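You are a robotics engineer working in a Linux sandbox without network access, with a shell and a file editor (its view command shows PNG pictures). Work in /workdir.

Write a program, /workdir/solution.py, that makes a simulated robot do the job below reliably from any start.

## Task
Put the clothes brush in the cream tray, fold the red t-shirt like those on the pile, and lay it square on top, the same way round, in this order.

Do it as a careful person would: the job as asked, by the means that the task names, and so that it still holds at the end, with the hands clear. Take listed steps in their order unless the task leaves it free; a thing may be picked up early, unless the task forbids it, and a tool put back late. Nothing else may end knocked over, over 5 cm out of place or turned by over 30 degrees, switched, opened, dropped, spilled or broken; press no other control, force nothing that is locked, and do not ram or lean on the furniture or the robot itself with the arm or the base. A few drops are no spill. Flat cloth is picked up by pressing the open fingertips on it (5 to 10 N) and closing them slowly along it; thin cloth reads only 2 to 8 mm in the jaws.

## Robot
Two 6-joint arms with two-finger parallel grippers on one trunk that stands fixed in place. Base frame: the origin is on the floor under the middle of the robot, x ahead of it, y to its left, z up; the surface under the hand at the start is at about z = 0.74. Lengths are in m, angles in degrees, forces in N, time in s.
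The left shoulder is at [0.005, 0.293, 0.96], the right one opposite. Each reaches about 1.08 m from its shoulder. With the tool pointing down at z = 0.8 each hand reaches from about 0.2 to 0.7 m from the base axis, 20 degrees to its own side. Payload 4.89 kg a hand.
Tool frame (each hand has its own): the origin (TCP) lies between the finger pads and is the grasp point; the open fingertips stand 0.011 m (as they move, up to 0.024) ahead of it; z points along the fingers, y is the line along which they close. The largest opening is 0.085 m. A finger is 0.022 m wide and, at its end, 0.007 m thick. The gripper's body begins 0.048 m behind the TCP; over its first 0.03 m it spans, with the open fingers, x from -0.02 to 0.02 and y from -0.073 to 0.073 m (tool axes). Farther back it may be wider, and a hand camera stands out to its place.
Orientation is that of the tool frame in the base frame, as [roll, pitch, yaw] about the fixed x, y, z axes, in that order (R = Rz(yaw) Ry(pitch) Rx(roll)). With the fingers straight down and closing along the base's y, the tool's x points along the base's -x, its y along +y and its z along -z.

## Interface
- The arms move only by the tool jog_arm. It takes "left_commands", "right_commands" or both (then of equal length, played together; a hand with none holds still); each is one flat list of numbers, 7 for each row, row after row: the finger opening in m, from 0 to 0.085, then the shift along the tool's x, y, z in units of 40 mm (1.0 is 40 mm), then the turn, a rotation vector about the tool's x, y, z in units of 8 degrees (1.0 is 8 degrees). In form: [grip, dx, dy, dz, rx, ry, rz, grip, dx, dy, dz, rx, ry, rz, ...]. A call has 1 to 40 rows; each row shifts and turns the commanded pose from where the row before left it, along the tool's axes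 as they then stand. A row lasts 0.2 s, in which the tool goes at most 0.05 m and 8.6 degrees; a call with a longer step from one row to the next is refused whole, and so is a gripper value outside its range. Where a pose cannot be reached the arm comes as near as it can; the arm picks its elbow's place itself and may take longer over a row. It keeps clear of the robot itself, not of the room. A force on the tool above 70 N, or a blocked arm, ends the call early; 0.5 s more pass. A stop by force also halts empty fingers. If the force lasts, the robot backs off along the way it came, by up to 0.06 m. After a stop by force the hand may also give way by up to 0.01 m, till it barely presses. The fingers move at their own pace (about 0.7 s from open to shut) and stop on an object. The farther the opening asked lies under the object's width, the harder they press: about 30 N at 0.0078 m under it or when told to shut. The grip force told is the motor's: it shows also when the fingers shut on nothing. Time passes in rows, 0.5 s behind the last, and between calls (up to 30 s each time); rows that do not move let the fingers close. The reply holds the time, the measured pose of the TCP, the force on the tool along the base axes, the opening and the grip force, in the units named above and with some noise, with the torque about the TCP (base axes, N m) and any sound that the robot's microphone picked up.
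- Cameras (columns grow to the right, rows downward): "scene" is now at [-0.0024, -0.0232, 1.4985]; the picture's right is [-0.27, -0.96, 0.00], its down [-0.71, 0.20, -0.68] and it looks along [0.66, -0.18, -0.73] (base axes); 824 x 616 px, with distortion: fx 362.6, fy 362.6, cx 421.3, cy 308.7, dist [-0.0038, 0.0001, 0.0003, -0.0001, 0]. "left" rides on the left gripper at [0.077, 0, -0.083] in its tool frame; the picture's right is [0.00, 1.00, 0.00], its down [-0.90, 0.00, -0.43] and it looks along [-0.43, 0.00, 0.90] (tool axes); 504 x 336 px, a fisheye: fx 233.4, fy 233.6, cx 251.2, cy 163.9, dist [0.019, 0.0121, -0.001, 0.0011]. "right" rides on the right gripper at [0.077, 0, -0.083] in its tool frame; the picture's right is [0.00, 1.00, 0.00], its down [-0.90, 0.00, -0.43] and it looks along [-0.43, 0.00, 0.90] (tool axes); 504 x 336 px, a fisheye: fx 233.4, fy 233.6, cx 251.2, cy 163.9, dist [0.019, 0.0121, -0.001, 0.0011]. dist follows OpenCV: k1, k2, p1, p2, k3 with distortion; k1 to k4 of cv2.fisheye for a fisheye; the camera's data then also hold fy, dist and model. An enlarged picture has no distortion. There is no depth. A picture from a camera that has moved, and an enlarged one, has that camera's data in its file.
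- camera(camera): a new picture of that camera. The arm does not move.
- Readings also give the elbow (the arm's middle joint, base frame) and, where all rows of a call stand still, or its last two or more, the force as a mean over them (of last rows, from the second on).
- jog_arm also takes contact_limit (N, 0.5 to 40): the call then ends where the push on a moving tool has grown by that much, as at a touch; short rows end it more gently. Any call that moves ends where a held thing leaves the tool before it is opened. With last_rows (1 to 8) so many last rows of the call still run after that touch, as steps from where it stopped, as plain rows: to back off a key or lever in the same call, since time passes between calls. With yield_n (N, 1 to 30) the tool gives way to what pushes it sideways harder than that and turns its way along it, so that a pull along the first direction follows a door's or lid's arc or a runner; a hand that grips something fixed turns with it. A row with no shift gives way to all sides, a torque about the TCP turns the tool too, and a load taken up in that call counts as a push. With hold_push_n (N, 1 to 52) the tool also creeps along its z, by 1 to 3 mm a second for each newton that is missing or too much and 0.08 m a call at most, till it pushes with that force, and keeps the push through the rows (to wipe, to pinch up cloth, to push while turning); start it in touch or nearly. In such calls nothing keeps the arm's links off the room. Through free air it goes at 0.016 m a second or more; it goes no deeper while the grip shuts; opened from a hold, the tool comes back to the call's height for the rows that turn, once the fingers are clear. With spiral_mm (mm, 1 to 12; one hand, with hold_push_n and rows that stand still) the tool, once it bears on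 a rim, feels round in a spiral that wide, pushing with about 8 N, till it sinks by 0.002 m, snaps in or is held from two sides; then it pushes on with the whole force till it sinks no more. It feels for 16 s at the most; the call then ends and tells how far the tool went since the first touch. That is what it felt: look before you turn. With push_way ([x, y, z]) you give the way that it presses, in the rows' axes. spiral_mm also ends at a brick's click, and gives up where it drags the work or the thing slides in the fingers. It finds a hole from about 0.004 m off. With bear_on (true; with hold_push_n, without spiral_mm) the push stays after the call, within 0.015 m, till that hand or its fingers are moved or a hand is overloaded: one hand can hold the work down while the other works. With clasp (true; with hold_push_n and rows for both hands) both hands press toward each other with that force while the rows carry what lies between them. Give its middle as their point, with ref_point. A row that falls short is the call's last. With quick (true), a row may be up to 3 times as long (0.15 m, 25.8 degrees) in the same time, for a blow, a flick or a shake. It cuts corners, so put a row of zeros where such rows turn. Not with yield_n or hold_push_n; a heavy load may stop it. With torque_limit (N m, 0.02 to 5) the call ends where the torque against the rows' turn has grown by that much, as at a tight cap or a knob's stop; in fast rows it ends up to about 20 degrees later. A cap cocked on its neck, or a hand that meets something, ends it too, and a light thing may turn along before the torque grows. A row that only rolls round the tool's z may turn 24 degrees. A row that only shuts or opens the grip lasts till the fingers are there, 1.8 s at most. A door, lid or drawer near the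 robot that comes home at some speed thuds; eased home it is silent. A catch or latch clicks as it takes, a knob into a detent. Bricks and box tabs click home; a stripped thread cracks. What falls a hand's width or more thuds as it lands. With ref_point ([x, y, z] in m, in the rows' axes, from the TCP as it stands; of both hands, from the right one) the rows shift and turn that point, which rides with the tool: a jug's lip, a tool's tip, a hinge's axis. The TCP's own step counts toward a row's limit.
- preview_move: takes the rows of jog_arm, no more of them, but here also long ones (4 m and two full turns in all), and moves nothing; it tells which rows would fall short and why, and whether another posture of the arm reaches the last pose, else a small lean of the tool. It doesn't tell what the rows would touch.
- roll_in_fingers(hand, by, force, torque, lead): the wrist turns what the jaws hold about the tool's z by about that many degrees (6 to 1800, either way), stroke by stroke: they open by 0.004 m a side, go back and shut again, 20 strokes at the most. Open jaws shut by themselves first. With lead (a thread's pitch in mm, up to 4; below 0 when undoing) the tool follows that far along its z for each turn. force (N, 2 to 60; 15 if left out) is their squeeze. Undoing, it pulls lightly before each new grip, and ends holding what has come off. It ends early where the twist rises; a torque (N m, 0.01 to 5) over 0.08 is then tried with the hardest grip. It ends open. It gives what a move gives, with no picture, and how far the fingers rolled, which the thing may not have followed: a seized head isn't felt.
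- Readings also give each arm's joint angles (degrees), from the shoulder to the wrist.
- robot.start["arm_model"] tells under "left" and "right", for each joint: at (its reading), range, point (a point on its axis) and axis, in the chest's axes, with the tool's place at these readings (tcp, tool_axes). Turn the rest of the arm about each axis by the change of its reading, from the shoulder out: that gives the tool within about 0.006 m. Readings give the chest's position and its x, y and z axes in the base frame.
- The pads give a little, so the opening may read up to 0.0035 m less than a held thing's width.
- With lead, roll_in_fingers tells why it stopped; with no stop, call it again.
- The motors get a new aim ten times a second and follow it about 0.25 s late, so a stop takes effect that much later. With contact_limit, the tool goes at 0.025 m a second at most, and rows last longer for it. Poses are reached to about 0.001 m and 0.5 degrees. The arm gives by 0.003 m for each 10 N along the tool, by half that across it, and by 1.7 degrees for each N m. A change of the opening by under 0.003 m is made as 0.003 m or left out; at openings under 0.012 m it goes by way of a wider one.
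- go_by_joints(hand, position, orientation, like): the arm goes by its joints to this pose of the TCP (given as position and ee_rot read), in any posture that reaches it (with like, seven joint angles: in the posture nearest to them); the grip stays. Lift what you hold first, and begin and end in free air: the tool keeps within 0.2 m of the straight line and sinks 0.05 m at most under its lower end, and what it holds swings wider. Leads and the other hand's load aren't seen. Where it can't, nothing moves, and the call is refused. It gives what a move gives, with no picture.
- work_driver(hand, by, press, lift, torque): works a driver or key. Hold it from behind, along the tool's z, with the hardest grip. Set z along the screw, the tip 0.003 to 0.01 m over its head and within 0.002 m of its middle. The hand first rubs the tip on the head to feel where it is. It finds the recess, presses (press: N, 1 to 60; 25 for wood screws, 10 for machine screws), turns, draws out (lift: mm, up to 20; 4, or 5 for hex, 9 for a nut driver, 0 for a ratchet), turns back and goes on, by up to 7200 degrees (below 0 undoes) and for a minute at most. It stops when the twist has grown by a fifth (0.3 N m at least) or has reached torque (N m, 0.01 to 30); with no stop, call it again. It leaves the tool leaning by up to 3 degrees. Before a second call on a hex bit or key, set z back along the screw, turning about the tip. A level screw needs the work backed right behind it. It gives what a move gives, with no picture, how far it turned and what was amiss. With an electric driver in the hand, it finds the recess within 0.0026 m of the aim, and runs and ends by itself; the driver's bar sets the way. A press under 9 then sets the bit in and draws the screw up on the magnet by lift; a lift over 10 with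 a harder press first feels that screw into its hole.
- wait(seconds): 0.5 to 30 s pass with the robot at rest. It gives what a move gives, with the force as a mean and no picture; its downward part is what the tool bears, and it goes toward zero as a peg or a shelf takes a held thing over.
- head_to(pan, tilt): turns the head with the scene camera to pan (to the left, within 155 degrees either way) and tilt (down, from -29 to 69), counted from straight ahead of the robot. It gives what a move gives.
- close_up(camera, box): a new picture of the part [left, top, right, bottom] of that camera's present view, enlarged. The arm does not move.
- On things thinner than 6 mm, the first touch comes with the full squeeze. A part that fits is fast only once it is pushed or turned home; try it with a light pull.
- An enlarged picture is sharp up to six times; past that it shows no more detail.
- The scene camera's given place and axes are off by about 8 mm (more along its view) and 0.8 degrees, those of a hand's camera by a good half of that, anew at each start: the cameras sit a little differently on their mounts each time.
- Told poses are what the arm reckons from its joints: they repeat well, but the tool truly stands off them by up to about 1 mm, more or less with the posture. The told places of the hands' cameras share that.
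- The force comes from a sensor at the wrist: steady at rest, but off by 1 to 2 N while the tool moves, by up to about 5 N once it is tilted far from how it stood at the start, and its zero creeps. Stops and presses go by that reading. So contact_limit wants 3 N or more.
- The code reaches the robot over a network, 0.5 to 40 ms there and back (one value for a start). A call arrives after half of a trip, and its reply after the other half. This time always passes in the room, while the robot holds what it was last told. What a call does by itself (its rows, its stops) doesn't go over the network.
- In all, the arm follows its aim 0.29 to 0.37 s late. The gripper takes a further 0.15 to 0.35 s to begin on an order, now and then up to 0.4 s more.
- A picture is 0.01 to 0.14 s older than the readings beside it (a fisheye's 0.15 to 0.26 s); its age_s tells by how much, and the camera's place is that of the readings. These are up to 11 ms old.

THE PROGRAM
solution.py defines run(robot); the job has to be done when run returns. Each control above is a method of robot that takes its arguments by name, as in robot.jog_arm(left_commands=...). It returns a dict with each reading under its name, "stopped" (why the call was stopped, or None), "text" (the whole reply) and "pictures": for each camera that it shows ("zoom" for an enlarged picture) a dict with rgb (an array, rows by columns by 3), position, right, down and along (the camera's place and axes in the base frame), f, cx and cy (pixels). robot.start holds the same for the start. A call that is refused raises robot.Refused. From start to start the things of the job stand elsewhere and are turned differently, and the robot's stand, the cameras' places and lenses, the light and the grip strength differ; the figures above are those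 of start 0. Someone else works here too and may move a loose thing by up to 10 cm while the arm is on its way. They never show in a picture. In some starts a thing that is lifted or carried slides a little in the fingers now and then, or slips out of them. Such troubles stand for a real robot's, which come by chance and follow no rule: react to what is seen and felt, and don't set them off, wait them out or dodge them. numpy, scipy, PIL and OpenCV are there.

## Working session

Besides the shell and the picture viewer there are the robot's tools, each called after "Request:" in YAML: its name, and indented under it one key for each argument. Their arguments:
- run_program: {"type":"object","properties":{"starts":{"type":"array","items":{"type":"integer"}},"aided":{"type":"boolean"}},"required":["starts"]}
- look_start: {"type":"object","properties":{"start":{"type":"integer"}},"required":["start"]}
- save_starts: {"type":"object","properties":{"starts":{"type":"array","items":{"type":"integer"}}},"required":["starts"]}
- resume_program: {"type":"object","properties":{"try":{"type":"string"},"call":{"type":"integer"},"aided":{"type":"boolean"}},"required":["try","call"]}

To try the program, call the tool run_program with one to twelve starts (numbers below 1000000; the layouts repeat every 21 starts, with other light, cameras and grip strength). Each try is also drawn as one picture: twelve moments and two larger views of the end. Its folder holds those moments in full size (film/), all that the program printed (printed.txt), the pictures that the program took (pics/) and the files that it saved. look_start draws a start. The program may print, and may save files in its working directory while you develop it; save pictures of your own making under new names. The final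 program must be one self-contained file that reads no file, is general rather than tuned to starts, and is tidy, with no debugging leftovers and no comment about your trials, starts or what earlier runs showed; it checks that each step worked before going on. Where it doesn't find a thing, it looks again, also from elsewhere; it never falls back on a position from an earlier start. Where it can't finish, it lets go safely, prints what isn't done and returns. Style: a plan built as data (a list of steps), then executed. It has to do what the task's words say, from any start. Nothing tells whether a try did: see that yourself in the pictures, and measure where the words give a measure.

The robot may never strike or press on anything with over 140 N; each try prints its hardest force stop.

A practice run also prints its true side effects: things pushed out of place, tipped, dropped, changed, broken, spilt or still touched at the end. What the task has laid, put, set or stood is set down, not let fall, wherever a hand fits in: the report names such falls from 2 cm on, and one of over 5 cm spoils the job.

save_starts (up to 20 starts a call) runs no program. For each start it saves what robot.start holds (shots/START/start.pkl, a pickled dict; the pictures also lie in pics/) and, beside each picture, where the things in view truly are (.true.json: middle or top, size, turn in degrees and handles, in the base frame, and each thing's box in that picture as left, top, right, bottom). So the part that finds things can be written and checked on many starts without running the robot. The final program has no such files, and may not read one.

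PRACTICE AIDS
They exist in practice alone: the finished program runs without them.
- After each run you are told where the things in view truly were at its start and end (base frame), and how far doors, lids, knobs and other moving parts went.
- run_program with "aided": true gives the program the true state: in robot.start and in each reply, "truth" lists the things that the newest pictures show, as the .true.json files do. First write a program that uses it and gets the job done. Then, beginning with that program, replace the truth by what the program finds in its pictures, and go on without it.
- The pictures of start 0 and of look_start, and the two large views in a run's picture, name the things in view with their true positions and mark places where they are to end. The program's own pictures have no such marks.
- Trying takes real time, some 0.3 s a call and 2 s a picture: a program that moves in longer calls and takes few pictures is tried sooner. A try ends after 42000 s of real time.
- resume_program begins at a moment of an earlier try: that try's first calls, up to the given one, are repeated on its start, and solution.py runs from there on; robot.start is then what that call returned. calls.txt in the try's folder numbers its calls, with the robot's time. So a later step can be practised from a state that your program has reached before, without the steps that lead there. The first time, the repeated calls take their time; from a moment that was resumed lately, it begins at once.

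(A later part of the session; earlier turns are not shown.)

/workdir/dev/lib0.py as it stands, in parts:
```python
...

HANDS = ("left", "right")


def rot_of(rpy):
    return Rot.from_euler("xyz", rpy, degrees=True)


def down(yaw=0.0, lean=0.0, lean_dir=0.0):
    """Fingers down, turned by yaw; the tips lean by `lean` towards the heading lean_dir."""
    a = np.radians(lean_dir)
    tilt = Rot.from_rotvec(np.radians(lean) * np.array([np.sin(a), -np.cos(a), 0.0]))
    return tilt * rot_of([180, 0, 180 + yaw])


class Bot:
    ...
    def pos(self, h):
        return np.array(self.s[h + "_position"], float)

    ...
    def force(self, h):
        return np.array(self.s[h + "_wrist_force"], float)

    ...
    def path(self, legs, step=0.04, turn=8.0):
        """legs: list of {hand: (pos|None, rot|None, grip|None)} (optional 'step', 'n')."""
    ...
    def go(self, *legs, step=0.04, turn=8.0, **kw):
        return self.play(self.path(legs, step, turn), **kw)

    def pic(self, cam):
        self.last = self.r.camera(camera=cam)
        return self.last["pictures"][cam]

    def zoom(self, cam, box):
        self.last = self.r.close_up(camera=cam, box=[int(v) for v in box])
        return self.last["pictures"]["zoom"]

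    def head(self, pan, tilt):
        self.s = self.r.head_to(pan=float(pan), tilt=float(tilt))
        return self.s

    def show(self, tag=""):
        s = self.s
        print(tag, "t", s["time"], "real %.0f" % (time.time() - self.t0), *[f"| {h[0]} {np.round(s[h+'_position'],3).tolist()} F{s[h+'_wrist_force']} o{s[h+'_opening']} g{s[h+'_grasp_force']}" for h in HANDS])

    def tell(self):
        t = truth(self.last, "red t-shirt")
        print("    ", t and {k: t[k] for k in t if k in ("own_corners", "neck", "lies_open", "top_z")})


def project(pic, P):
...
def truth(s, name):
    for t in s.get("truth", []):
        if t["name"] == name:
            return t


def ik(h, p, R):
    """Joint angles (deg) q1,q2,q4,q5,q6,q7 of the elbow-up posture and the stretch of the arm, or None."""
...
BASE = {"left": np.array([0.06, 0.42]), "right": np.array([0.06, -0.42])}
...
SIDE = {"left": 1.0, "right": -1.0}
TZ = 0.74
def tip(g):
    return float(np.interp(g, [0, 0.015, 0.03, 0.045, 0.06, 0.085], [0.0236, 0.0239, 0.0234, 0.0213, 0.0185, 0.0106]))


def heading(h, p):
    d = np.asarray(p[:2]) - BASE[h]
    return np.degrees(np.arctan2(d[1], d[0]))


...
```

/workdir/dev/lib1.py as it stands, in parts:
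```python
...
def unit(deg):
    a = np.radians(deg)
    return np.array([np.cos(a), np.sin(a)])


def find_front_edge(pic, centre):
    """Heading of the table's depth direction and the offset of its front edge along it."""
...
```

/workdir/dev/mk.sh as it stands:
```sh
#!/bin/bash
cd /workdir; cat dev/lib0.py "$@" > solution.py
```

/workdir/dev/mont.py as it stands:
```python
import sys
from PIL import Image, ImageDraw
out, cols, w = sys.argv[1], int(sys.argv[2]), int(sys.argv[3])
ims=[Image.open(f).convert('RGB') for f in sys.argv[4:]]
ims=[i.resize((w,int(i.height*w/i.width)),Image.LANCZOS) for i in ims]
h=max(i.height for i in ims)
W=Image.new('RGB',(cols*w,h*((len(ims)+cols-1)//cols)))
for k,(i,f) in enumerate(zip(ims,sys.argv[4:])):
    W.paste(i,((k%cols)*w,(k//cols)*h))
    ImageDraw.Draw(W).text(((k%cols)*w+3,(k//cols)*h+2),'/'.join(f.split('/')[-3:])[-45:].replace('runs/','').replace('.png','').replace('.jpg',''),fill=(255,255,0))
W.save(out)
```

View /workdir/pics/m.png

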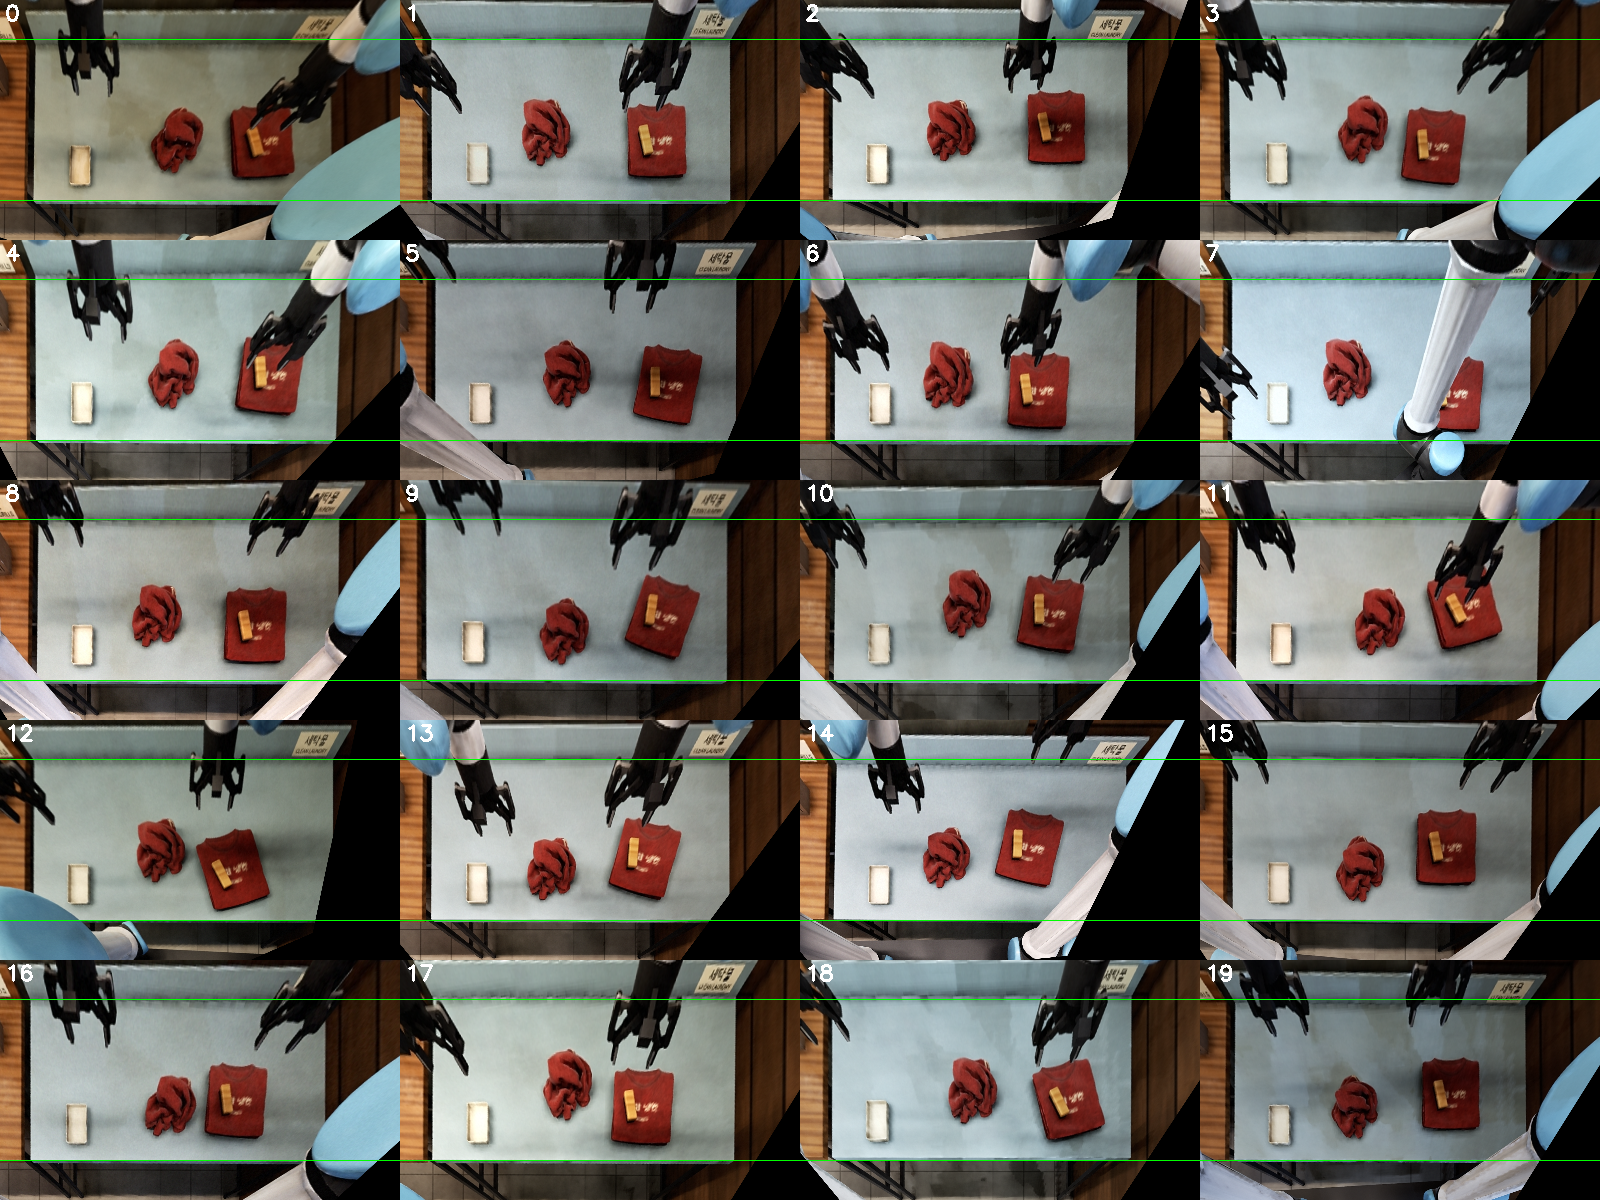

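```bash
cd /workdir
cat >> dev/lib1.py <<'EOF'


def auto_lean(h, p, limit=0.77):
    """Smallest outward lean that leaves the elbow bent; inward close to the arm's base."""
    r = np.linalg.norm(np.asarray(p[:2]) - BASE[h])
    if r < 0.42:
        return -min(35.0, (0.42 - r) * 200)
    r = np.sqrt(r * r - 0.134 ** 2)
    top = np.interp(p[2], [0.8, 1.0, 1.3], [40, 70, 120])
    a = np.radians(np.arange(0, top + 0.1, 1.0))
    d = np.hypot(r - 0.242 * np.sin(a) - 0.1 * np.cos(a), p[2] - 0.96 + 0.242 * np.cos(a) - 0.1 * np.sin(a))
    return float(np.degrees(a[np.argmax(d <= max(limit, d.min() + 0.004))]))


def easy(h, p, yaw):
    r = np.linalg.norm(np.asarray(p[:2]) - BASE[h])
    return down(yaw, auto_lean(h, p), heading(h, p) + SIDE[h] * np.degrees(np.arcsin(0.134 / max(r, 0.3))))


def yaw_of(R):
    z = R.apply([0, 0, 1.0])
    ax = np.cross(z, [0, 0, -1.0])
    n = np.linalg.norm(ax)
    x = (Rot.from_rotvec(ax / n * np.arctan2(n, -z[2])) * R if n > 1e-9 else R).apply([-1.0, 0, 0])
    return np.degrees(np.arctan2(x[1], x[0]))


def wrap(a, period=360):
    return (a + period / 2) % period - period / 2


class Bot2(Bot):
    def fly(self, *legs, step=0.049, **kw):
        """legs: {hand: (pos, yaw|None, grip|None)}; the lean follows from the reach."""
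        hands = [h for h in HANDS if any(h in l for l in legs)]
        cur = {h: (self.cmd[h][0], yaw_of(self.cmd[h][1])) for h in hands}
        out = []
        for l in legs:
            goal = {}
            for h in hands:
                g = tuple(l.get(h, ())) + (None,) * 3
                goal[h] = (cur[h][0] if g[0] is None else np.asarray(g[0], float), cur[h][1] if g[1] is None else g[1], g[2])
            st = l.get("step", step)
            n = max(1, *[int(np.ceil(max(np.linalg.norm(goal[h][0] - cur[h][0]) / st, abs(goal[h][1] - cur[h][1]) / 8.3) - 1e-6)) for h in hands])
            for k in range(1, n + 1):
                row = {}
                for h in hands:
                    p = cur[h][0] + (goal[h][0] - cur[h][0]) * k / n
                    row[h] = (p, easy(h, p, cur[h][1] + (goal[h][1] - cur[h][1]) * k / n), goal[h][2])
                out.append(row)
            cur = {h: goal[h][:2] for h in hands}
        return self.go(*out, step=0.0495, turn=8.5, **kw)

    def pinch(self, grasps, g0=0.06, press=0.001, z0=TZ, over=0.05):
        """grasps: {hand: (xy, pleat heading)}"""
        poses = {}
        for h, (xy, yaw) in grasps.items():
            p = np.array([xy[0], xy[1], z0 + 0.02])
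            best = None
            for dev in np.arange(-90, 91, 10):
                y = heading(h, p) + wrap(yaw + dev - heading(h, p), 180)
                for lean in range(0, 41, 5):
                    R = down(y, lean, y)
                    k = ik(h, p + [0, 0, over], R)
                    if k and k[1] < 0.805:
                        c = abs(dev) + 1.5 * lean
                        if best is None or c < best[0]:
                            best = (c, y, lean, R)
                        break
            poses[h] = best[1:]
        def at(z, g, e):
            out = {}
            for h, (y, lean, R) in poses.items():
                a = np.radians(lean)
                foot = np.array([*grasps[h][0], z0 + z + 0.009 * np.sin(a)])
                out[h] = (foot - R.apply([0, 0, e]), R, g)
            return out
        top = at(over + 0.04, g0, tip(g0))
        self.fly({h: (top[h][0], poses[h][0], g0) for h in poses})
        self.go(at(over, g0, tip(g0)), dict(at(0.008, g0, tip(g0)), step=0.03), at(0.002, g0, tip(g0)), at(-press, g0, tip(g0)), step=0.049, turn=8.5)
        f0 = {h: self.force(h)[2] for h in poses}
        legs = [at(-press, g0 * f, tip(g0 * f) + 0.0011 * (k % 2)) for k, f in enumerate((0.75, 0.5, 0.25, 0, 0, 0, 0))]
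        self.go(*legs)
        if self.s["stopped"]:
            self.go(*legs[-3:])
        f1 = {h: self.force(h)[2] for h in poses}
        self.go(at(0.03, 0, tip(0)))
        print("pinch", {h: (round(poses[h][0]), poses[h][1], f0[h], f1[h], self.s[h + "_opening"], self.s[h + "_grasp_force"]) for h in poses}, "t", self.s["time"])

    def stretch(self, force=3.0, most=0.85):
        L, R = self.cmd["left"][0], self.cmd["right"][0]
        w = np.linalg.norm(L - R)
        d = (L - R) / w
        e = (most - w) / 2
        self.go({"left": (L + d * e,), "right": (R - d * e,)}, step=0.02, contact_limit=force)
        w = np.linalg.norm(self.pos("left") - self.pos("right"))
        print("taut at %.3f" % w, self.force("left"), self.force("right"), "t", self.s["time"])
        return w

    def let_go(self, hands=HANDS, g=0.05):
        self.go({h: (None, None, g) for h in hands})
        self.fly({h: (self.cmd[h][0] + [0, 0, 0.15],) for h in hands})


class Desk:
    def __init__(self, a, d):
        self.a, self.d = a, d
        self.n, self.l = unit(a), unit(a + 90)

    def at(self, u, v, z=0.0):
        return np.array([*((u + self.d) * self.n + v * self.l), TZ + z])

    def uv(self, p):
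        return np.array([np.asarray(p)[..., :2] @ self.n - self.d, np.asarray(p)[..., :2] @ self.l]).T
EOF
sed -i 's#cat dev/lib0.py#cat dev/lib0.py dev/lib1.py#' dev/mk.sh
cat > dev/e6.py <<'EOF'

def own(b):
    b.pic("scene"); b.tell()
    return np.array(truth(b.last, "red t-shirt")["own_corners"])


def park(b, T, vc):
    b.fly({"left": ([0.42, 0.66, 1.1], 0, 0.06), "right": ([0.45, -0.5, 1.15], 0, 0.06)})
    p = b.pic("scene"); b.tell()
    u = project(p, T.at(0.3, vc))
    b.zoom("scene", [u[0] - 200, u[1] - 150, u[0] + 200, u[1] + 150])
    b.show("parked")


def spread_and_lay(b, T, vc, w0, ell, edge):
    pair = lambda u, z, w: {"left": (T.at(u, vc + w / 2, z), T.a + 45), "right": (T.at(u, vc - w / 2, z), T.a - 45)}
    b.fly({h: (b.cmd[h][0] * [1, 1, 0] + [0, 0, 1.0],) for h in HANDS}, pair(0.15, 0.72, w0))
    w = b.stretch()
    b.head(T.a, 32)
    own(b)
    w -= 0.01
    if edge:
        b.fly(pair(-0.06, 0.6, w), pair(-0.06, 0.3, w), pair(0.15, 0.14, w), pair(0.5, 0.12, w), pair(0.63, 0.045, w))
    else:
        b.fly(pair(0.0, ell + 0.03, w), pair(0.3, ell - 0.2, w), pair(0.55, 0.12, w), pair(0.63, 0.045, w))
    b.head(T.a, 47)
    own(b)
    b.let_go()
    park(b, T, vc)


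def run(robot):
    b = Bot2(robot)
    sh = truth(b.s, "red t-shirt")
    heap = np.array(sh["centre"])
    tray = np.array(truth(b.s, "cream tray")["centre"])
    T = Desk(*find_front_edge(b.s["pictures"]["scene"], heap[:2])[:2])
    vc = T.uv(tray)[1] - 0.36
    C = np.array(sh["own_corners"])
    key = round(float(heap[0]), 3)
    variant = {0.704: 1, 0.559: 1, 0.578: 2, 0.605: 2, 0.665: 2, 0.703: 1}[key]
    edge = key in (0.704, 0.665, 0.605)
    def inward(c, k=0.02):
        d = heap[:2] - c[:2]
        d /= np.linalg.norm(d)
        return c[:2] + k * d, np.degrees(np.arctan2(d[1], d[0]))
    if variant == 1:
        b.fly({"right": ([0.5, -0.4, 1.0],)})
        b.pinch({"left": inward(C[3], 0.01)}, g0=0.045, over=0.1)
        b.fly({"left": (b.cmd["left"][0] + [0.05, 0.2, 0.25],)})
        C = own(b)
        b.pinch({"right": inward(C[2], 0.01)}, g0=0.045, over=0.1)
        spread_and_lay(b, T, vc, 0.55, 0.55, edge)
    else:
        b.fly({"right": ([0.5, -0.4, 1.0],)})
        b.pinch({"left": inward(C[0], 0.015)}, g0=0.045, over=0.1)
        b.fly({"left": (T.at(0.12, vc - 0.1, 0.85),)})
        b.head(T.a, 30)
        own(b)
        b.fly({"left": (T.at(0.12, vc - 0.1, 0.78),)}, {"left": (T.at(0.5, vc + 0.3, 0.3),)})
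        b.head(T.a, 47)
        C = own(b)
        d = b.cmd["left"][0][:2] - C[1][:2]
        d /= np.linalg.norm(d)
        b.pinch({"right": (C[1][:2] + 0.01 * d, np.degrees(np.arctan2(d[1], d[0])))}, g0=0.045, over=0.08)
        spread_and_lay(b, T, vc, 0.36, 0.66, edge)
EOF
dev/mk.sh dev/e6.py
cat > dev/fake.py <<'EOF'
"""Kinematics-only stand-in for catching errors before a slow run."""
import sys, pickle, json, runpy, numpy as np
from scipy.spatial.transform import Rotation as Rot
sys.path.insert(0,'/workdir/dev')
import lib0
class Refused(Exception): pass
class Fake:
    Refused=Refused
    def __init__(s,i):
        s.start=pickle.load(open(f'/workdir/shots/{i}/start.pkl','rb'))
        T={}
        for c in ['scene','left','right']:
            for t in json.load(open(f'/workdir/shots/{i}/pics/000_{c}.true.json'))['things']: T[t['name']]=t
        s.start['truth']=list(T.values()); s.st=dict(s.start); s.t=0
    def jog_arm(s,contact_limit=None,**kw):
        st=dict(s.st); st['stopped']=None
        for h in ('left','right'):
            c=kw.get(h+'_commands')
            if c is None: continue
            c=np.array(c).reshape(-1,7); assert 1<=len(c)<=40
            if contact_limit: c=c[:max(1,len(c)//3)]; st['stopped']='the force on the tool changed'
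            p=np.array(st[h+'_position']); R=Rot.from_euler('xyz',st[h+'_ee_rot'],degrees=True)
            for r in c:
                k=3 if kw.get('quick') else 1
                assert np.linalg.norm(r[1:4])*0.04<=0.05*k and np.linalg.norm(r[4:])*8<=8.6*k and 0<=r[0]<=0.085, r
                p=p+R.apply(r[1:4]*0.04); R=R*Rot.from_rotvec(np.radians(r[4:]*8))
                q=lib0.ik(h,p,R)
                if q is None or q[1]>0.812 or q[0][2]>160 or abs(q[0][5])>172: print('   !! reach',h,p.round(2),q)
            st[h+'_position']=p.tolist(); st[h+'_ee_rot']=R.as_euler('xyz',degrees=True).tolist(); st[h+'_opening']=max(0.005,round(float(r[0]),3)); n=len(c)
        s.t+=0.6+0.2*n; st['time']=round(s.t,1); s.st=st
        return st
    def camera(s,camera): return dict(s.start)
    def close_up(s,camera,box): return dict(s.start,pictures={'zoom':s.start['pictures'][camera]})
    def head_to(s,pan,tilt): s.t+=1.1; return s.st
    def wait(s,seconds): return s.st
for i in sys.argv[1:]:
    print('--- start',i); runpy.run_path('/workdir/solution.py')['run'](Fake(int(i)))
EOF
python3 dev/fake.py 8 19 13 14 15 9 | grep -v top_z | cut -c1-200
```

```text
--- start 8
pinch {'left': (-59, 0, np.float64(0.0), np.float64(0.0), 0.005, 0.1)} t 8.6
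pinch {'right': (32, 0, np.float64(0.0), np.float64(0.0), 0.005, 0.1)} t 17.8
STOPPED the force on the tool changed , tilt: [1.7, 47.2]
taut at 0.625 [0. 0. 0.] [0. 0. 0.] t 23.8
parked t 39.8 real 1 | l [0.42, 0.66, 1.1] F[0.0, 0.0, 0.0] o0.06 g0.1 | r [0.45, -0.5, 1.15] F[0.0, 0.0, 0.0] o0.06 g0.1
--- start 19
pinch {'left': (-29, 0, np.float64(0.0), np.float64(0.0), 0.005, 0.0)} t 8.0
pinch {'right': (62, 0, np.float64(0.0), np.float64(0.0), 0.005, 0.0)} t 17.0
STOPPED the force on the tool changed , tilt: [1.7, 51.1]
taut at 0.625 [0. 0. 0.] [0. 0. 0.] t 22.6
parked t 36.2 real 1 | l [0.42, 0.66, 1.1] F[0.0, 0.0, 0.0] o0.06 g0.0 | r [0.45, -0.5, 1.15] F[0.0, 0.0, 0.0] o0.06 g0.0
--- start 13
pinch {'left': (-58, 0, np.float64(0.0), np.float64(0.0), 0.005, 0.2)} t 8.4
pinch {'right': (33, 0, np.float64(0.0), np.float64(0.0), 0.005, 0.1)} t 17.4
STOPPED the force on the tool changed , tilt: [0.3, 37.8]
taut at 0.625 [0. 0. 0.] [0. 0. 0.] t 23.4
parked t 38.4 real 1 | l [0.42, 0.66, 1.1] F[0.0, 0.0, 0.0] o0.06 g0.2 | r [0.45, -0.5, 1.15] F[0.0, 0.0, 0.0] o0.06 g0.1
--- start 14
pinch {'left': (-21, 0, np.float64(0.0), np.float64(0.0), 0.005, 0.0)} t 7.8
pinch {'right': (55, 0, np.float64(0.0), np.float64(0.0), 0.005, 0.1)} t 26.2
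STOPPED the force on the tool changed , tilt: [6.1, 50.4]
taut at 0.511 [0. 0. 0.] [0. 0. 0.] t 32.0
parked t 45.6 real 1 | l [0.42, 0.66, 1.1] F[0.0, 0.0, 0.0] o0.06 g0.0 | r [0.45, -0.5, 1.15] F[0.0, 0.0, 0.0] o0.06 g0.1
--- start 15
pinch {'left': (7, 0, np.float64(0.0), np.float64(0.0), 0.005, 0.1)} t 8.6
pinch {'right': (54, 0, np.float64(0.0), np.float64(0.0), 0.005, 0.0)} t 27.2
STOPPED the force on the tool changed , tilt: [2.8, 49.6]
taut at 0.511 [0. 0. 0.] [0. 0. 0.] t 33.6
parked t 49.4 real 1 | l [0.42, 0.66, 1.1] F[0.0, 0.0, 0.0] o0.06 g0.1 | r [0.45, -0.5, 1.15] F[0.0, 0.0, 0.0] o0.06 g0.0
--- start 9
pinch {'left': (-9, 0, np.float64(0.0), np.float64(0.0), 0.005, 0.0)} t 8.4
pinch {'right': (53, 0, np.float64(0.0), np.float64(0.0), 0.005, 0.1)} t 26.8
STOPPED the force on the tool changed , tilt: [-0.3, 47.0]
taut at 0.511 [0. 0. 0.] [0. 0. 0.] t 33.2
parked t 49.8 real 1 | l [0.42, 0.66, 1.1] F[0.0, 0.0, 0.0] o0.06 g0.0 | r [0.45, -0.5, 1.15] F[0.0, 0.0, 0.0] o0.06 g0.1
```

```bash
cd /workdir; python3 - <<'EOF'
s=open('dev/lib0.py').read()
s=s.replace('HANDS = ("left", "right")','''HANDS = ("left", "right")
np.set_printoptions(legacy="1.25", precision=3, suppress=True)
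_print = print


def print(*a):
    with open("log.txt", "a") as f:
        _print(*a, file=f)
''',1)
open('dev/lib0.py','w').write(s)
EOF
dev/mk.sh dev/e6.py; rm -f log.txt
```

```text
(no output)
```

Request:
run_program:
  starts: [8,19,13,14,15,9]
  aided: true

```text
start 8: the program ran to its end; ended at 59 s after 23 calls; force stops 0; side effects: none; picture: runs/009_start8/film.png
truly, at the start (base frame, m): clothes brush middle [0.658, -0.372, 0.794], turned -76.0 degrees; staff tray top [0.553, 0.391, 0.744], turned -86.0 degrees; red t-shirt middle [0.704, 0.03, 0.781], its own corners (two of the hem, then the upper outer ends) [[0.578, 0.097, 0.742], [0.707, 0.048, 0.741], [0.606, -0.031, 0.743], [0.649, 0.12, 0.741]], the middle of its top edge [0.841, -0.003, 0.749], 13% lying open; folded red t-shirt middle [0.702, -0.436, 0.769], turned -87.0 degrees; folded red t-shirt middle [0.72, -0.444, 0.749], turned -89.0 degrees; cream tray middle [0.553, 0.391, 0.751], turned -86.0 degrees
truly, at the end (base frame, m): clothes brush middle [0.658, -0.372, 0.794], turned -76.0 degrees; staff tray top [0.553, 0.391, 0.744], turned -86.0 degrees; red t-shirt middle [0.966, 0.191, 0.753], its own corners (two of the hem, then the upper outer ends) [[0.785, 0.386, 0.742], [0.67, 0.011, 0.747], [1.136, -0.096, 0.752], [0.933, 0.313, 0.76]], the middle of its top edge [0.938, 0.105, 0.742], 48% lying open

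start 19: the program ran to its end; ended at 43 s after 23 calls; force stops 0; side effects: none; picture: runs/009_start19/film.png
truly, at the start (base frame, m): clothes brush middle [0.57, -0.381, 0.794], turned -82.0 degrees; staff tray top [0.502, 0.41, 0.744], turned -94.0 degrees; red t-shirt middle [0.559, 0.029, 0.781], its own corners (two of the hem, then the upper outer ends) [[0.417, 0.024, 0.742], [0.553, 0.047, 0.741], [0.505, -0.073, 0.743], [0.467, 0.08, 0.741]], the middle of its top edge [0.694, 0.069, 0.749], 13% lying open; folded red t-shirt middle [0.608, -0.449, 0.769], turned -93.0 degrees; cream tray middle [0.502, 0.41, 0.751], turned -94.0 degrees; folded red t-shirt middle [0.625, -0.458, 0.749], turned -95.0 degrees
truly, at the end (base frame, m): clothes brush middle [0.57, -0.381, 0.794], turned -82.0 degrees; staff tray top [0.502, 0.41, 0.744], turned -94.0 degrees; red t-shirt middle [0.933, 0.082, 0.754], its own corners (two of the hem, then the upper outer ends) [[0.778, 0.04, 0.744], [0.978, -0.161, 0.77], [1.025, -0.215, 0.751], [0.861, 0.257, 0.769]], the middle of its top edge [0.797, 0.055, 0.742], 29% lying open; folded red t-shirt middle [0.608, -0.449, 0.769], turned -93.0 degrees; folded red t-shirt middle [0.625, -0.458, 0.749], turned -95.0 degrees; cream tray middle [0.502, 0.41, 0.751], turned -94.0 degrees

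start 13: the program ran to its end; ended at 52 s after 23 calls; force stops 0; side effects: none; picture: runs/009_start13/film.png
truly, at the start (base frame, m): clothes brush middle [0.743, -0.393, 0.794], turned -95.0 degrees; staff tray top [0.651, 0.353, 0.744], turned -91.0 degrees; red t-shirt middle [0.703, -0.018, 0.781], its own corners (two of the hem, then the upper outer ends) [[0.576, 0.047, 0.742], [0.706, 0.001, 0.741], [0.606, -0.08, 0.743], [0.647, 0.071, 0.741]], the middle of its top edge [0.84, -0.049, 0.749], 13% lying open; cream tray middle [0.651, 0.353, 0.751], turned -91.0 degrees
truly, at the end (base frame, m): clothes brush middle [0.743, -0.393, 0.794], turned -95.0 degrees; staff tray top [0.651, 0.353, 0.744], turned -91.0 degrees; red t-shirt middle [0.997, 0.03, 0.749], its own corners (two of the hem, then the upper outer ends) [[0.781, 0.247, 0.757], [0.668, -0.062, 0.752], [1.131, -0.318, 0.754], [1.02, 0.26, 0.762]], the middle of its top edge [0.941, -0.045, 0.742], 56% lying open

start 14: the program ran to its end; ended at 52 s after 27 calls; force stops 0; side effects: none; picture: runs/009_start14/film.png
truly, at the start (base frame, m): clothes brush middle [0.612, -0.324, 0.794], turned -93.0 degrees; staff tray top [0.454, 0.354, 0.744], turned -91.0 degrees; red t-shirt middle [0.578, 0.013, 0.781], its own corners (two of the hem, then the upper outer ends) [[0.444, 0.064, 0.742], [0.579, 0.031, 0.741], [0.488, -0.06, 0.743], [0.513, 0.095, 0.741]], the middle of its top edge [0.717, -0.004, 0.749], 13% lying open; folded red t-shirt middle [0.635, -0.398, 0.769], turned -104.0 degrees; folded red t-shirt middle [0.648, -0.406, 0.749], turned -106.0 degrees; cream tray middle [0.454, 0.354, 0.751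], turned -91.0 degrees
truly, at the end (base frame, m): clothes brush middle [0.612, -0.324, 0.794], turned -93.0 degrees; staff tray top [0.454, 0.354, 0.744], turned -91.0 degrees; red t-shirt middle [0.833, -0.04, 0.756], its own corners (two of the hem, then the upper outer ends) [[0.904, 0.17, 0.778], [0.962, -0.231, 0.755], [0.657, -0.125, 0.749], [0.948, 0.132, 0.77]], the middle of its top edge [0.866, -0.197, 0.747], 30% lying open; folded red t-shirt middle [0.635, -0.398, 0.769], turned -104.0 degrees; ceramic stone middle [0.64, 0.822, 0.748], turned -96.0 degrees

start 15: the program ran to its end; ended at 61 s after 27 calls; force stops 0; side effects: none; picture: runs/009_start15/film.png
truly, at the start (base frame, m): clothes brush middle [0.709, -0.316, 0.794], turned -74.0 degrees; staff tray top [0.512, 0.416, 0.744], turned -85.0 degrees; red t-shirt middle [0.605, 0.022, 0.781], its own corners (two of the hem, then the upper outer ends) [[0.462, 0.005, 0.742], [0.597, 0.039, 0.741], [0.558, -0.084, 0.743], [0.509, 0.065, 0.741]], the middle of its top edge [0.736, 0.072, 0.749], 13% lying open; folded red t-shirt middle [0.755, -0.38, 0.769], turned -85.0 degrees; cream tray middle [0.512, 0.416, 0.751], turned -85.0 degrees; folded red t-shirt middle [0.774, -0.386, 0.749], turned -88.0 degrees
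truly, at the end (base frame, m): clothes brush middle [0.709, -0.316, 0.794], turned -74.0 degrees; staff tray top [0.512, 0.416, 0.744], turned -85.0 degrees; red t-shirt middle [0.826, 0.124, 0.751], its own corners (two of the hem, then the upper outer ends) [[0.98, 0.292, 0.771], [1.046, -0.109, 0.776], [0.524, -0.109, 0.748], [0.964, 0.226, 0.758]], the middle of its top edge [0.658, 0.114, 0.757], 56% lying open; cream tray middle [0.512, 0.416, 0.751], turned -85.0 degrees

start 9: the program ran to its end; ended at 62 s after 27 calls; force stops 0; side effects: none; picture: runs/009_start9/film.png
truly, at the start (base frame, m): clothes brush middle [0.743, -0.421, 0.794], turned -97.0 degrees; staff tray top [0.615, 0.416, 0.744], turned -89.0 degrees; red t-shirt middle [0.665, -0.023, 0.781], its own corners (two of the hem, then the upper outer ends) [[0.524, 0.0, 0.742], [0.663, -0.005, 0.741], [0.591, -0.112, 0.743], [0.585, 0.044, 0.741]], the middle of its top edge [0.805, -0.012, 0.749], 13% lying open; cream tray middle [0.615, 0.416, 0.751], turned -89.0 degrees
truly, at the end (base frame, m): clothes brush middle [0.743, -0.421, 0.794], turned -97.0 degrees; staff tray top [0.615, 0.416, 0.744], turned -89.0 degrees; red t-shirt middle [1.051, 0.0, 0.759], its own corners (two of the hem, then the upper outer ends) [[1.077, 0.231, 0.757], [1.131, -0.146, 0.743], [0.835, -0.077, 0.745], [1.147, 0.166, 0.753]], the middle of its top edge [1.091, -0.133, 0.77], 29% lying open
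```

```bash
cd /workdir; ls runs/009_start8; for i in 8 19 13 14 15 9; do echo == $i; cat runs/009_start$i/log.txt | grep -v "^stopped" | cut -c1-220; done
```

```text
calls.txt
film
film.png
log.txt
pics
printed.txt
solution.py
== 8
pinch {'left': (-59, 0, 20.2, 22.1, 0.0048, 26.7)} t 17.6
     {'top_z': 1.044, 'own_corners': [[0.753, 0.366, 0.757], [0.686, 0.151, 0.741], [0.648, 0.009, 0.744], [0.686, 0.295, 0.903]], 'lies_open': 0.16, 'neck': [0.799, 0.263, 0.743]}
pinch {'right': (21, 0, 9.3, 8.4, 0.0041, 7.7)} t 34.8
STOPPED stopped in row 1 (left hand): the force on the tool changed by as much as was asked; the commanded pose now lies on the row's line, as far along as the tool got , tilt: [1.7, 47.2]
taut at 0.556 [  0.  -11.   -1.2] [-0.7 11.6 -0.2] t 41.2
     {'top_z': 1.465, 'own_corners': [[0.559, 0.32, 1.167], [0.565, -0.039, 1.053], [0.575, -0.241, 1.444], [0.54, 0.253, 1.329]], 'lies_open': 0.12, 'neck': [0.592, 0.05, 1.282]}
STOPPED None , tilt: [4.4, 32.0]
     {'top_z': 0.793, 'own_corners': [[0.785, 0.385, 0.742], [0.649, 0.015, 0.747], [1.061, -0.209, 0.768], [0.938, 0.304, 0.761]], 'lies_open': 0.49, 'neck': [0.935, 0.077, 0.742]}
     {'top_z': 0.807, 'own_corners': [[0.785, 0.386, 0.742], [0.67, 0.011, 0.747], [1.136, -0.096, 0.752], [0.933, 0.313, 0.76]], 'lies_open': 0.48, 'neck': [0.938, 0.105, 0.742]}
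parked t 59.2 real 1428 | l [0.417, 0.656, 1.1] F[0.3, -0.3, -0.1] o0.0607 g0.0 | r [0.444, -0.494, 1.146] F[0.4, 0.4, 0.2] o0.0607 g0.1
== 19
pinch {'left': (-29, 0, 23.3, 22.6, 0.0061, 8.6)} t 10.1
     {'top_z': 1.044, 'own_corners': [[0.544, 0.327, 0.743], [0.503, 0.139, 0.742], [0.551, 0.016, 0.745], [0.483, 0.268, 0.911]], 'lies_open': 0.12, 'neck': [0.593, 0.247, 0.742]}
pinch {'right': (58, 0, 12.6, 14.4, 0.0034, 23.2)} t 20.3
STOPPED stopped in row 1 (right hand): the force on the tool changed by as much as was asked; the commanded pose now lies on the row's line, as far along as the tool got , tilt: [1.7, 51.1]
taut at 0.544 [ -1.1 -11.8  -0.2] [ 1.  13.3 -0.6] t 26.3
     {'top_z': 1.463, 'own_corners': [[0.443, 0.063, 1.247], [0.417, -0.175, 1.364], [0.442, -0.213, 1.441], [0.43, 0.266, 1.345]], 'lies_open': 0.12, 'neck': [0.493, 0.068, 1.256]}
STOPPED None , tilt: [-3.5, 32.1]
     {'top_z': 0.786, 'own_corners': [[0.787, 0.038, 0.744], [0.893, -0.211, 0.764], [0.924, -0.252, 0.769], [0.868, 0.254, 0.77]], 'lies_open': 0.27, 'neck': [0.807, 0.049, 0.742]}
     {'top_z': 0.799, 'own_corners': [[0.778, 0.04, 0.744], [0.978, -0.161, 0.77], [1.025, -0.215, 0.751], [0.861, 0.257, 0.769]], 'lies_open': 0.29, 'neck': [0.797, 0.055, 0.742]}
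parked t 43.1 real 1102 | l [0.414, 0.654, 1.103] F[-0.1, 1.1, 0.8] o0.06 g0.1 | r [0.447, -0.494, 1.153] F[0.0, 0.2, 0.5] o0.0608 g0.1
== 13
pinch {'left': (-58, 0, 18.6, 19.6, 0.0055, 4.7)} t 14.9
     {'top_z': 1.036, 'own_corners': [[0.579, 0.208, 0.742], [0.684, 0.085, 0.741], [0.649, -0.066, 0.744], [0.696, 0.286, 0.887]], 'lies_open': 0.19, 'neck': [0.776, 0.172, 0.742]}
pinch {'right': (42, 0, 5.9, 4.7, 0.0033, 29.5)} t 28.0
STOPPED stopped in row 1 (left hand): the force on the tool changed by as much as was asked; the commanded pose now lies on the row's line, as far along as the tool got , tilt: [0.3, 37.8]
taut at 0.561 [-1.  -5.7 -1.5] [ 0.2  5.8 -0.5] t 34.6
     {'top_z': 1.467, 'own_corners': [[0.591, 0.226, 1.088], [0.598, -0.067, 1.024], [0.604, -0.281, 1.441], [0.595, 0.245, 1.313]], 'lies_open': 0.1, 'neck': [0.628, -0.001, 1.275]}
     {'top_z': 0.795, 'own_corners': [[0.763, 0.246, 0.756], [0.697, -0.065, 0.752], [1.088, -0.286, 0.764], [0.984, 0.28, 0.763]], 'lies_open': 0.51, 'neck': [0.969, -0.002, 0.742]}
STOPPED None , tilt: [-0.5, 47.0]
     {'top_z': 0.791, 'own_corners': [[0.781, 0.247, 0.757], [0.668, -0.062, 0.752], [1.131, -0.318, 0.754], [1.02, 0.26, 0.762]], 'lies_open': 0.56, 'neck': [0.941, -0.045, 0.742]}
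parked t 51.6 real 1185 | l [0.42, 0.659, 1.1] F[-0.3, 0.4, 0.2] o0.0605 g0.0 | r [0.452, -0.498, 1.152] F[0.5, 0.0, 0.3] o0.0605 g0.1
== 14
pinch {'left': (-21, 0, 10.9, 11.7, 0.0044, 20.8)} t 9.7
     {'top_z': 1.605, 'own_corners': [[0.388, -0.116, 1.567], [0.349, -0.17, 1.2], [0.395, -0.039, 0.908], [0.371, -0.169, 1.513]], 'lies_open': 0.06, 'neck': [0.435, -0.15, 1.191]}
     {'top_z': 1.034, 'own_corners': [[0.75, 0.302, 1.019], [0.589, 0.161, 0.781], [0.415, 0.01, 0.746], [0.736, 0.248, 0.94]], 'lies_open': 0.23, 'neck': [0.655, 0.147, 0.764]}
pinch {'right': (37, 0, 12.5, 15.0, 0.0061, 14.4)} t 31.1
STOPPED stopped in row 2 (right hand): the force on the tool changed by as much as was asked; the commanded pose now lies on the row's line, as far along as the tool got , tilt: [0.2, 47.0]
taut at 0.380 [ 0.8 -2.1  1.5] [-0.2  2.9 -0.8] t 36.9
     {'top_z': 1.459, 'own_corners': [[0.405, 0.171, 1.439], [0.409, -0.19, 1.458], [0.385, -0.141, 1.157], [0.402, 0.129, 1.456]], 'lies_open': 0.1, 'neck': [0.436, -0.196, 1.37]}
     {'top_z': 0.802, 'own_corners': [[0.881, 0.177, 0.763], [0.889, -0.185, 0.789], [0.658, -0.125, 0.749], [0.895, 0.137, 0.792]], 'lies_open': 0.26, 'neck': [0.865, -0.197, 0.747]}
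     {'top_z': 0.804, 'own_corners': [[0.904, 0.17, 0.778], [0.962, -0.231, 0.755], [0.657, -0.125, 0.749], [0.948, 0.132, 0.77]], 'lies_open': 0.3, 'neck': [0.866, -0.197, 0.747]}
parked t 52.4 real 1289 | l [0.418, 0.664, 1.102] F[-0.7, 0.6, 0.5] o0.0604 g0.0 | r [0.449, -0.5, 1.15] F[-0.1, -0.4, 0.1] o0.0604 g0.0
== 15
pinch {'left': (7, 0, 8.4, 8.0, 0.0046, 24.4)} t 12.8
     {'top_z': 1.603, 'own_corners': [[0.504, -0.059, 1.57], [0.516, -0.119, 1.193], [0.481, 0.009, 0.909], [0.53, -0.112, 1.509]], 'lies_open': 0.06, 'neck': [0.543, -0.07, 1.191]}
     {'top_z': 1.033, 'own_corners': [[0.832, 0.383, 1.021], [0.766, 0.157, 0.761], [0.519, 0.065, 0.748], [0.837, 0.331, 0.939]], 'lies_open': 0.2, 'neck': [0.75, 0.211, 0.75]}
pinch {'right': (70, 5, 2.7, 3.8, 0.0046, 23.6)} t 34.7
STOPPED stopped in row 2 (right hand): the force on the tool changed by as much as was asked; the commanded pose now lies on the row's line, as far along as the tool got , tilt: [4.7, 46.9]
taut at 0.393 [ 0.1 -2.7 -1.2] [-1.2  1.4 -0.7] t 42.1
     {'top_z': 1.466, 'own_corners': [[0.502, 0.239, 1.439], [0.542, -0.133, 1.446], [0.556, -0.079, 0.914], [0.512, 0.195, 1.369]], 'lies_open': 0.13, 'neck': [0.495, 0.114, 1.08]}
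     {'top_z': 0.797, 'own_corners': [[0.982, 0.276, 0.764], [1.022, -0.089, 0.773], [0.524, -0.109, 0.748], [0.966, 0.227, 0.758]], 'lies_open': 0.52, 'neck': [0.658, 0.115, 0.757]}
     {'top_z': 0.796, 'own_corners': [[0.98, 0.292, 0.771], [1.046, -0.109, 0.776], [0.524, -0.109, 0.748], [0.964, 0.226, 0.758]], 'lies_open': 0.56, 'neck': [0.658, 0.114, 0.757]}
parked t 61.3 real 1308 | l [0.417, 0.66, 1.099] F[0.4, 0.0, -0.1] o0.0605 g0.1 | r [0.447, -0.5, 1.149] F[-0.4, -0.2, 0.3] o0.0605 g0.0
== 9
pinch {'left': (-9, 0, 11.0, 8.6, 0.0038, 27.7)} t 10.6
     {'top_z': 1.61, 'own_corners': [[0.576, -0.054, 1.568], [0.581, -0.103, 1.197], [0.582, -0.008, 0.91], [0.587, -0.104, 1.524]], 'lies_open': 0.06, 'neck': [0.624, -0.044, 1.191]}
     {'top_z': 1.04, 'own_corners': [[0.933, 0.366, 1.017], [0.835, 0.2, 0.768], [0.625, 0.045, 0.747], [0.939, 0.31, 0.942]], 'lies_open': 0.23, 'neck': [0.81, 0.225, 0.746]}
pinch {'right': (57, 30, 12.7, 12.6, 0.0063, 14.5)} t 37.0
STOPPED stopped in row 1 (right hand): the force on the tool changed by as much as was asked; the commanded pose now lies on the row's line, as far along as the tool got , tilt: [0.9, 46.9]
taut at 0.376 [ 0.6 -4.2 -0.3] [1.9 2.3 2.1] t 43.3
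     {'top_z': 1.471, 'own_corners': [[0.589, 0.231, 1.44], [0.604, -0.132, 1.448], [0.559, -0.125, 1.155], [0.642, 0.174, 1.459]], 'lies_open': 0.13, 'neck': [0.595, -0.101, 1.399]}
STOPPED None , tilt: [0.9, 32.1]
     {'top_z': 0.803, 'own_corners': [[1.075, 0.24, 0.76], [1.078, -0.124, 0.779], [0.793, -0.099, 0.745], [1.122, 0.188, 0.795]], 'lies_open': 0.26, 'neck': [1.055, -0.091, 0.76]}
     {'top_z': 0.82, 'own_corners': [[1.077, 0.231, 0.757], [1.131, -0.146, 0.743], [0.835, -0.077, 0.745], [1.147, 0.166, 0.753]], 'lies_open': 0.29, 'neck': [1.091, -0.133, 0.77]}
parked t 61.6 real 1433 | l [0.42, 0.661, 1.097] F[-0.4, 0.0, -0.2] o0.0605 g0.0 | r [0.45, -0.498, 1.149] F[0.1, 0.6, -0.6] o0.0598 g0.0
```

```bash
cd /workdir; F=""; for i in 8 13 15 9; do a=($(ls runs/009_start$i/pics/*scene.png)); n=${#a[@]}; F="$F ${a[$((n-3))]} ${a[$((n-2))]} $(ls runs/009_start$i/pics/*zoom.png)"; done; python3 dev/mont.py pics/m.png 3 540 $F; paste runs/009_start8/calls.txt runs/009_start19/calls.txt | head -12| tr '\n' ';'
```

```text
1 2.5 s jog_arm	1 2.2 s jog_arm;2 4.7 s jog_arm	2 3.9 s jog_arm;3 7.3 s jog_arm	3 5.9 s jog_arm;4 15.8 s jog_arm	4 9.3 s jog_arm;5 17.6 s jog_arm	5 10.1 s jog_arm;6 19.6 s jog_arm	6 12.1 s jog_arm;7 19.6 s camera	7 12.1 s camera;8 23.2 s jog_arm	8 14.6 s jog_arm;9 25.2 s jog_arm	9 16.6 s jog_arm;10 33.1 s jog_arm	10 19.5 s jog_arm;11 34.8 s jog_arm	11 20.3 s jog_arm;12 39.8 s jog_arm	12 25.1 s jog_arm;
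```

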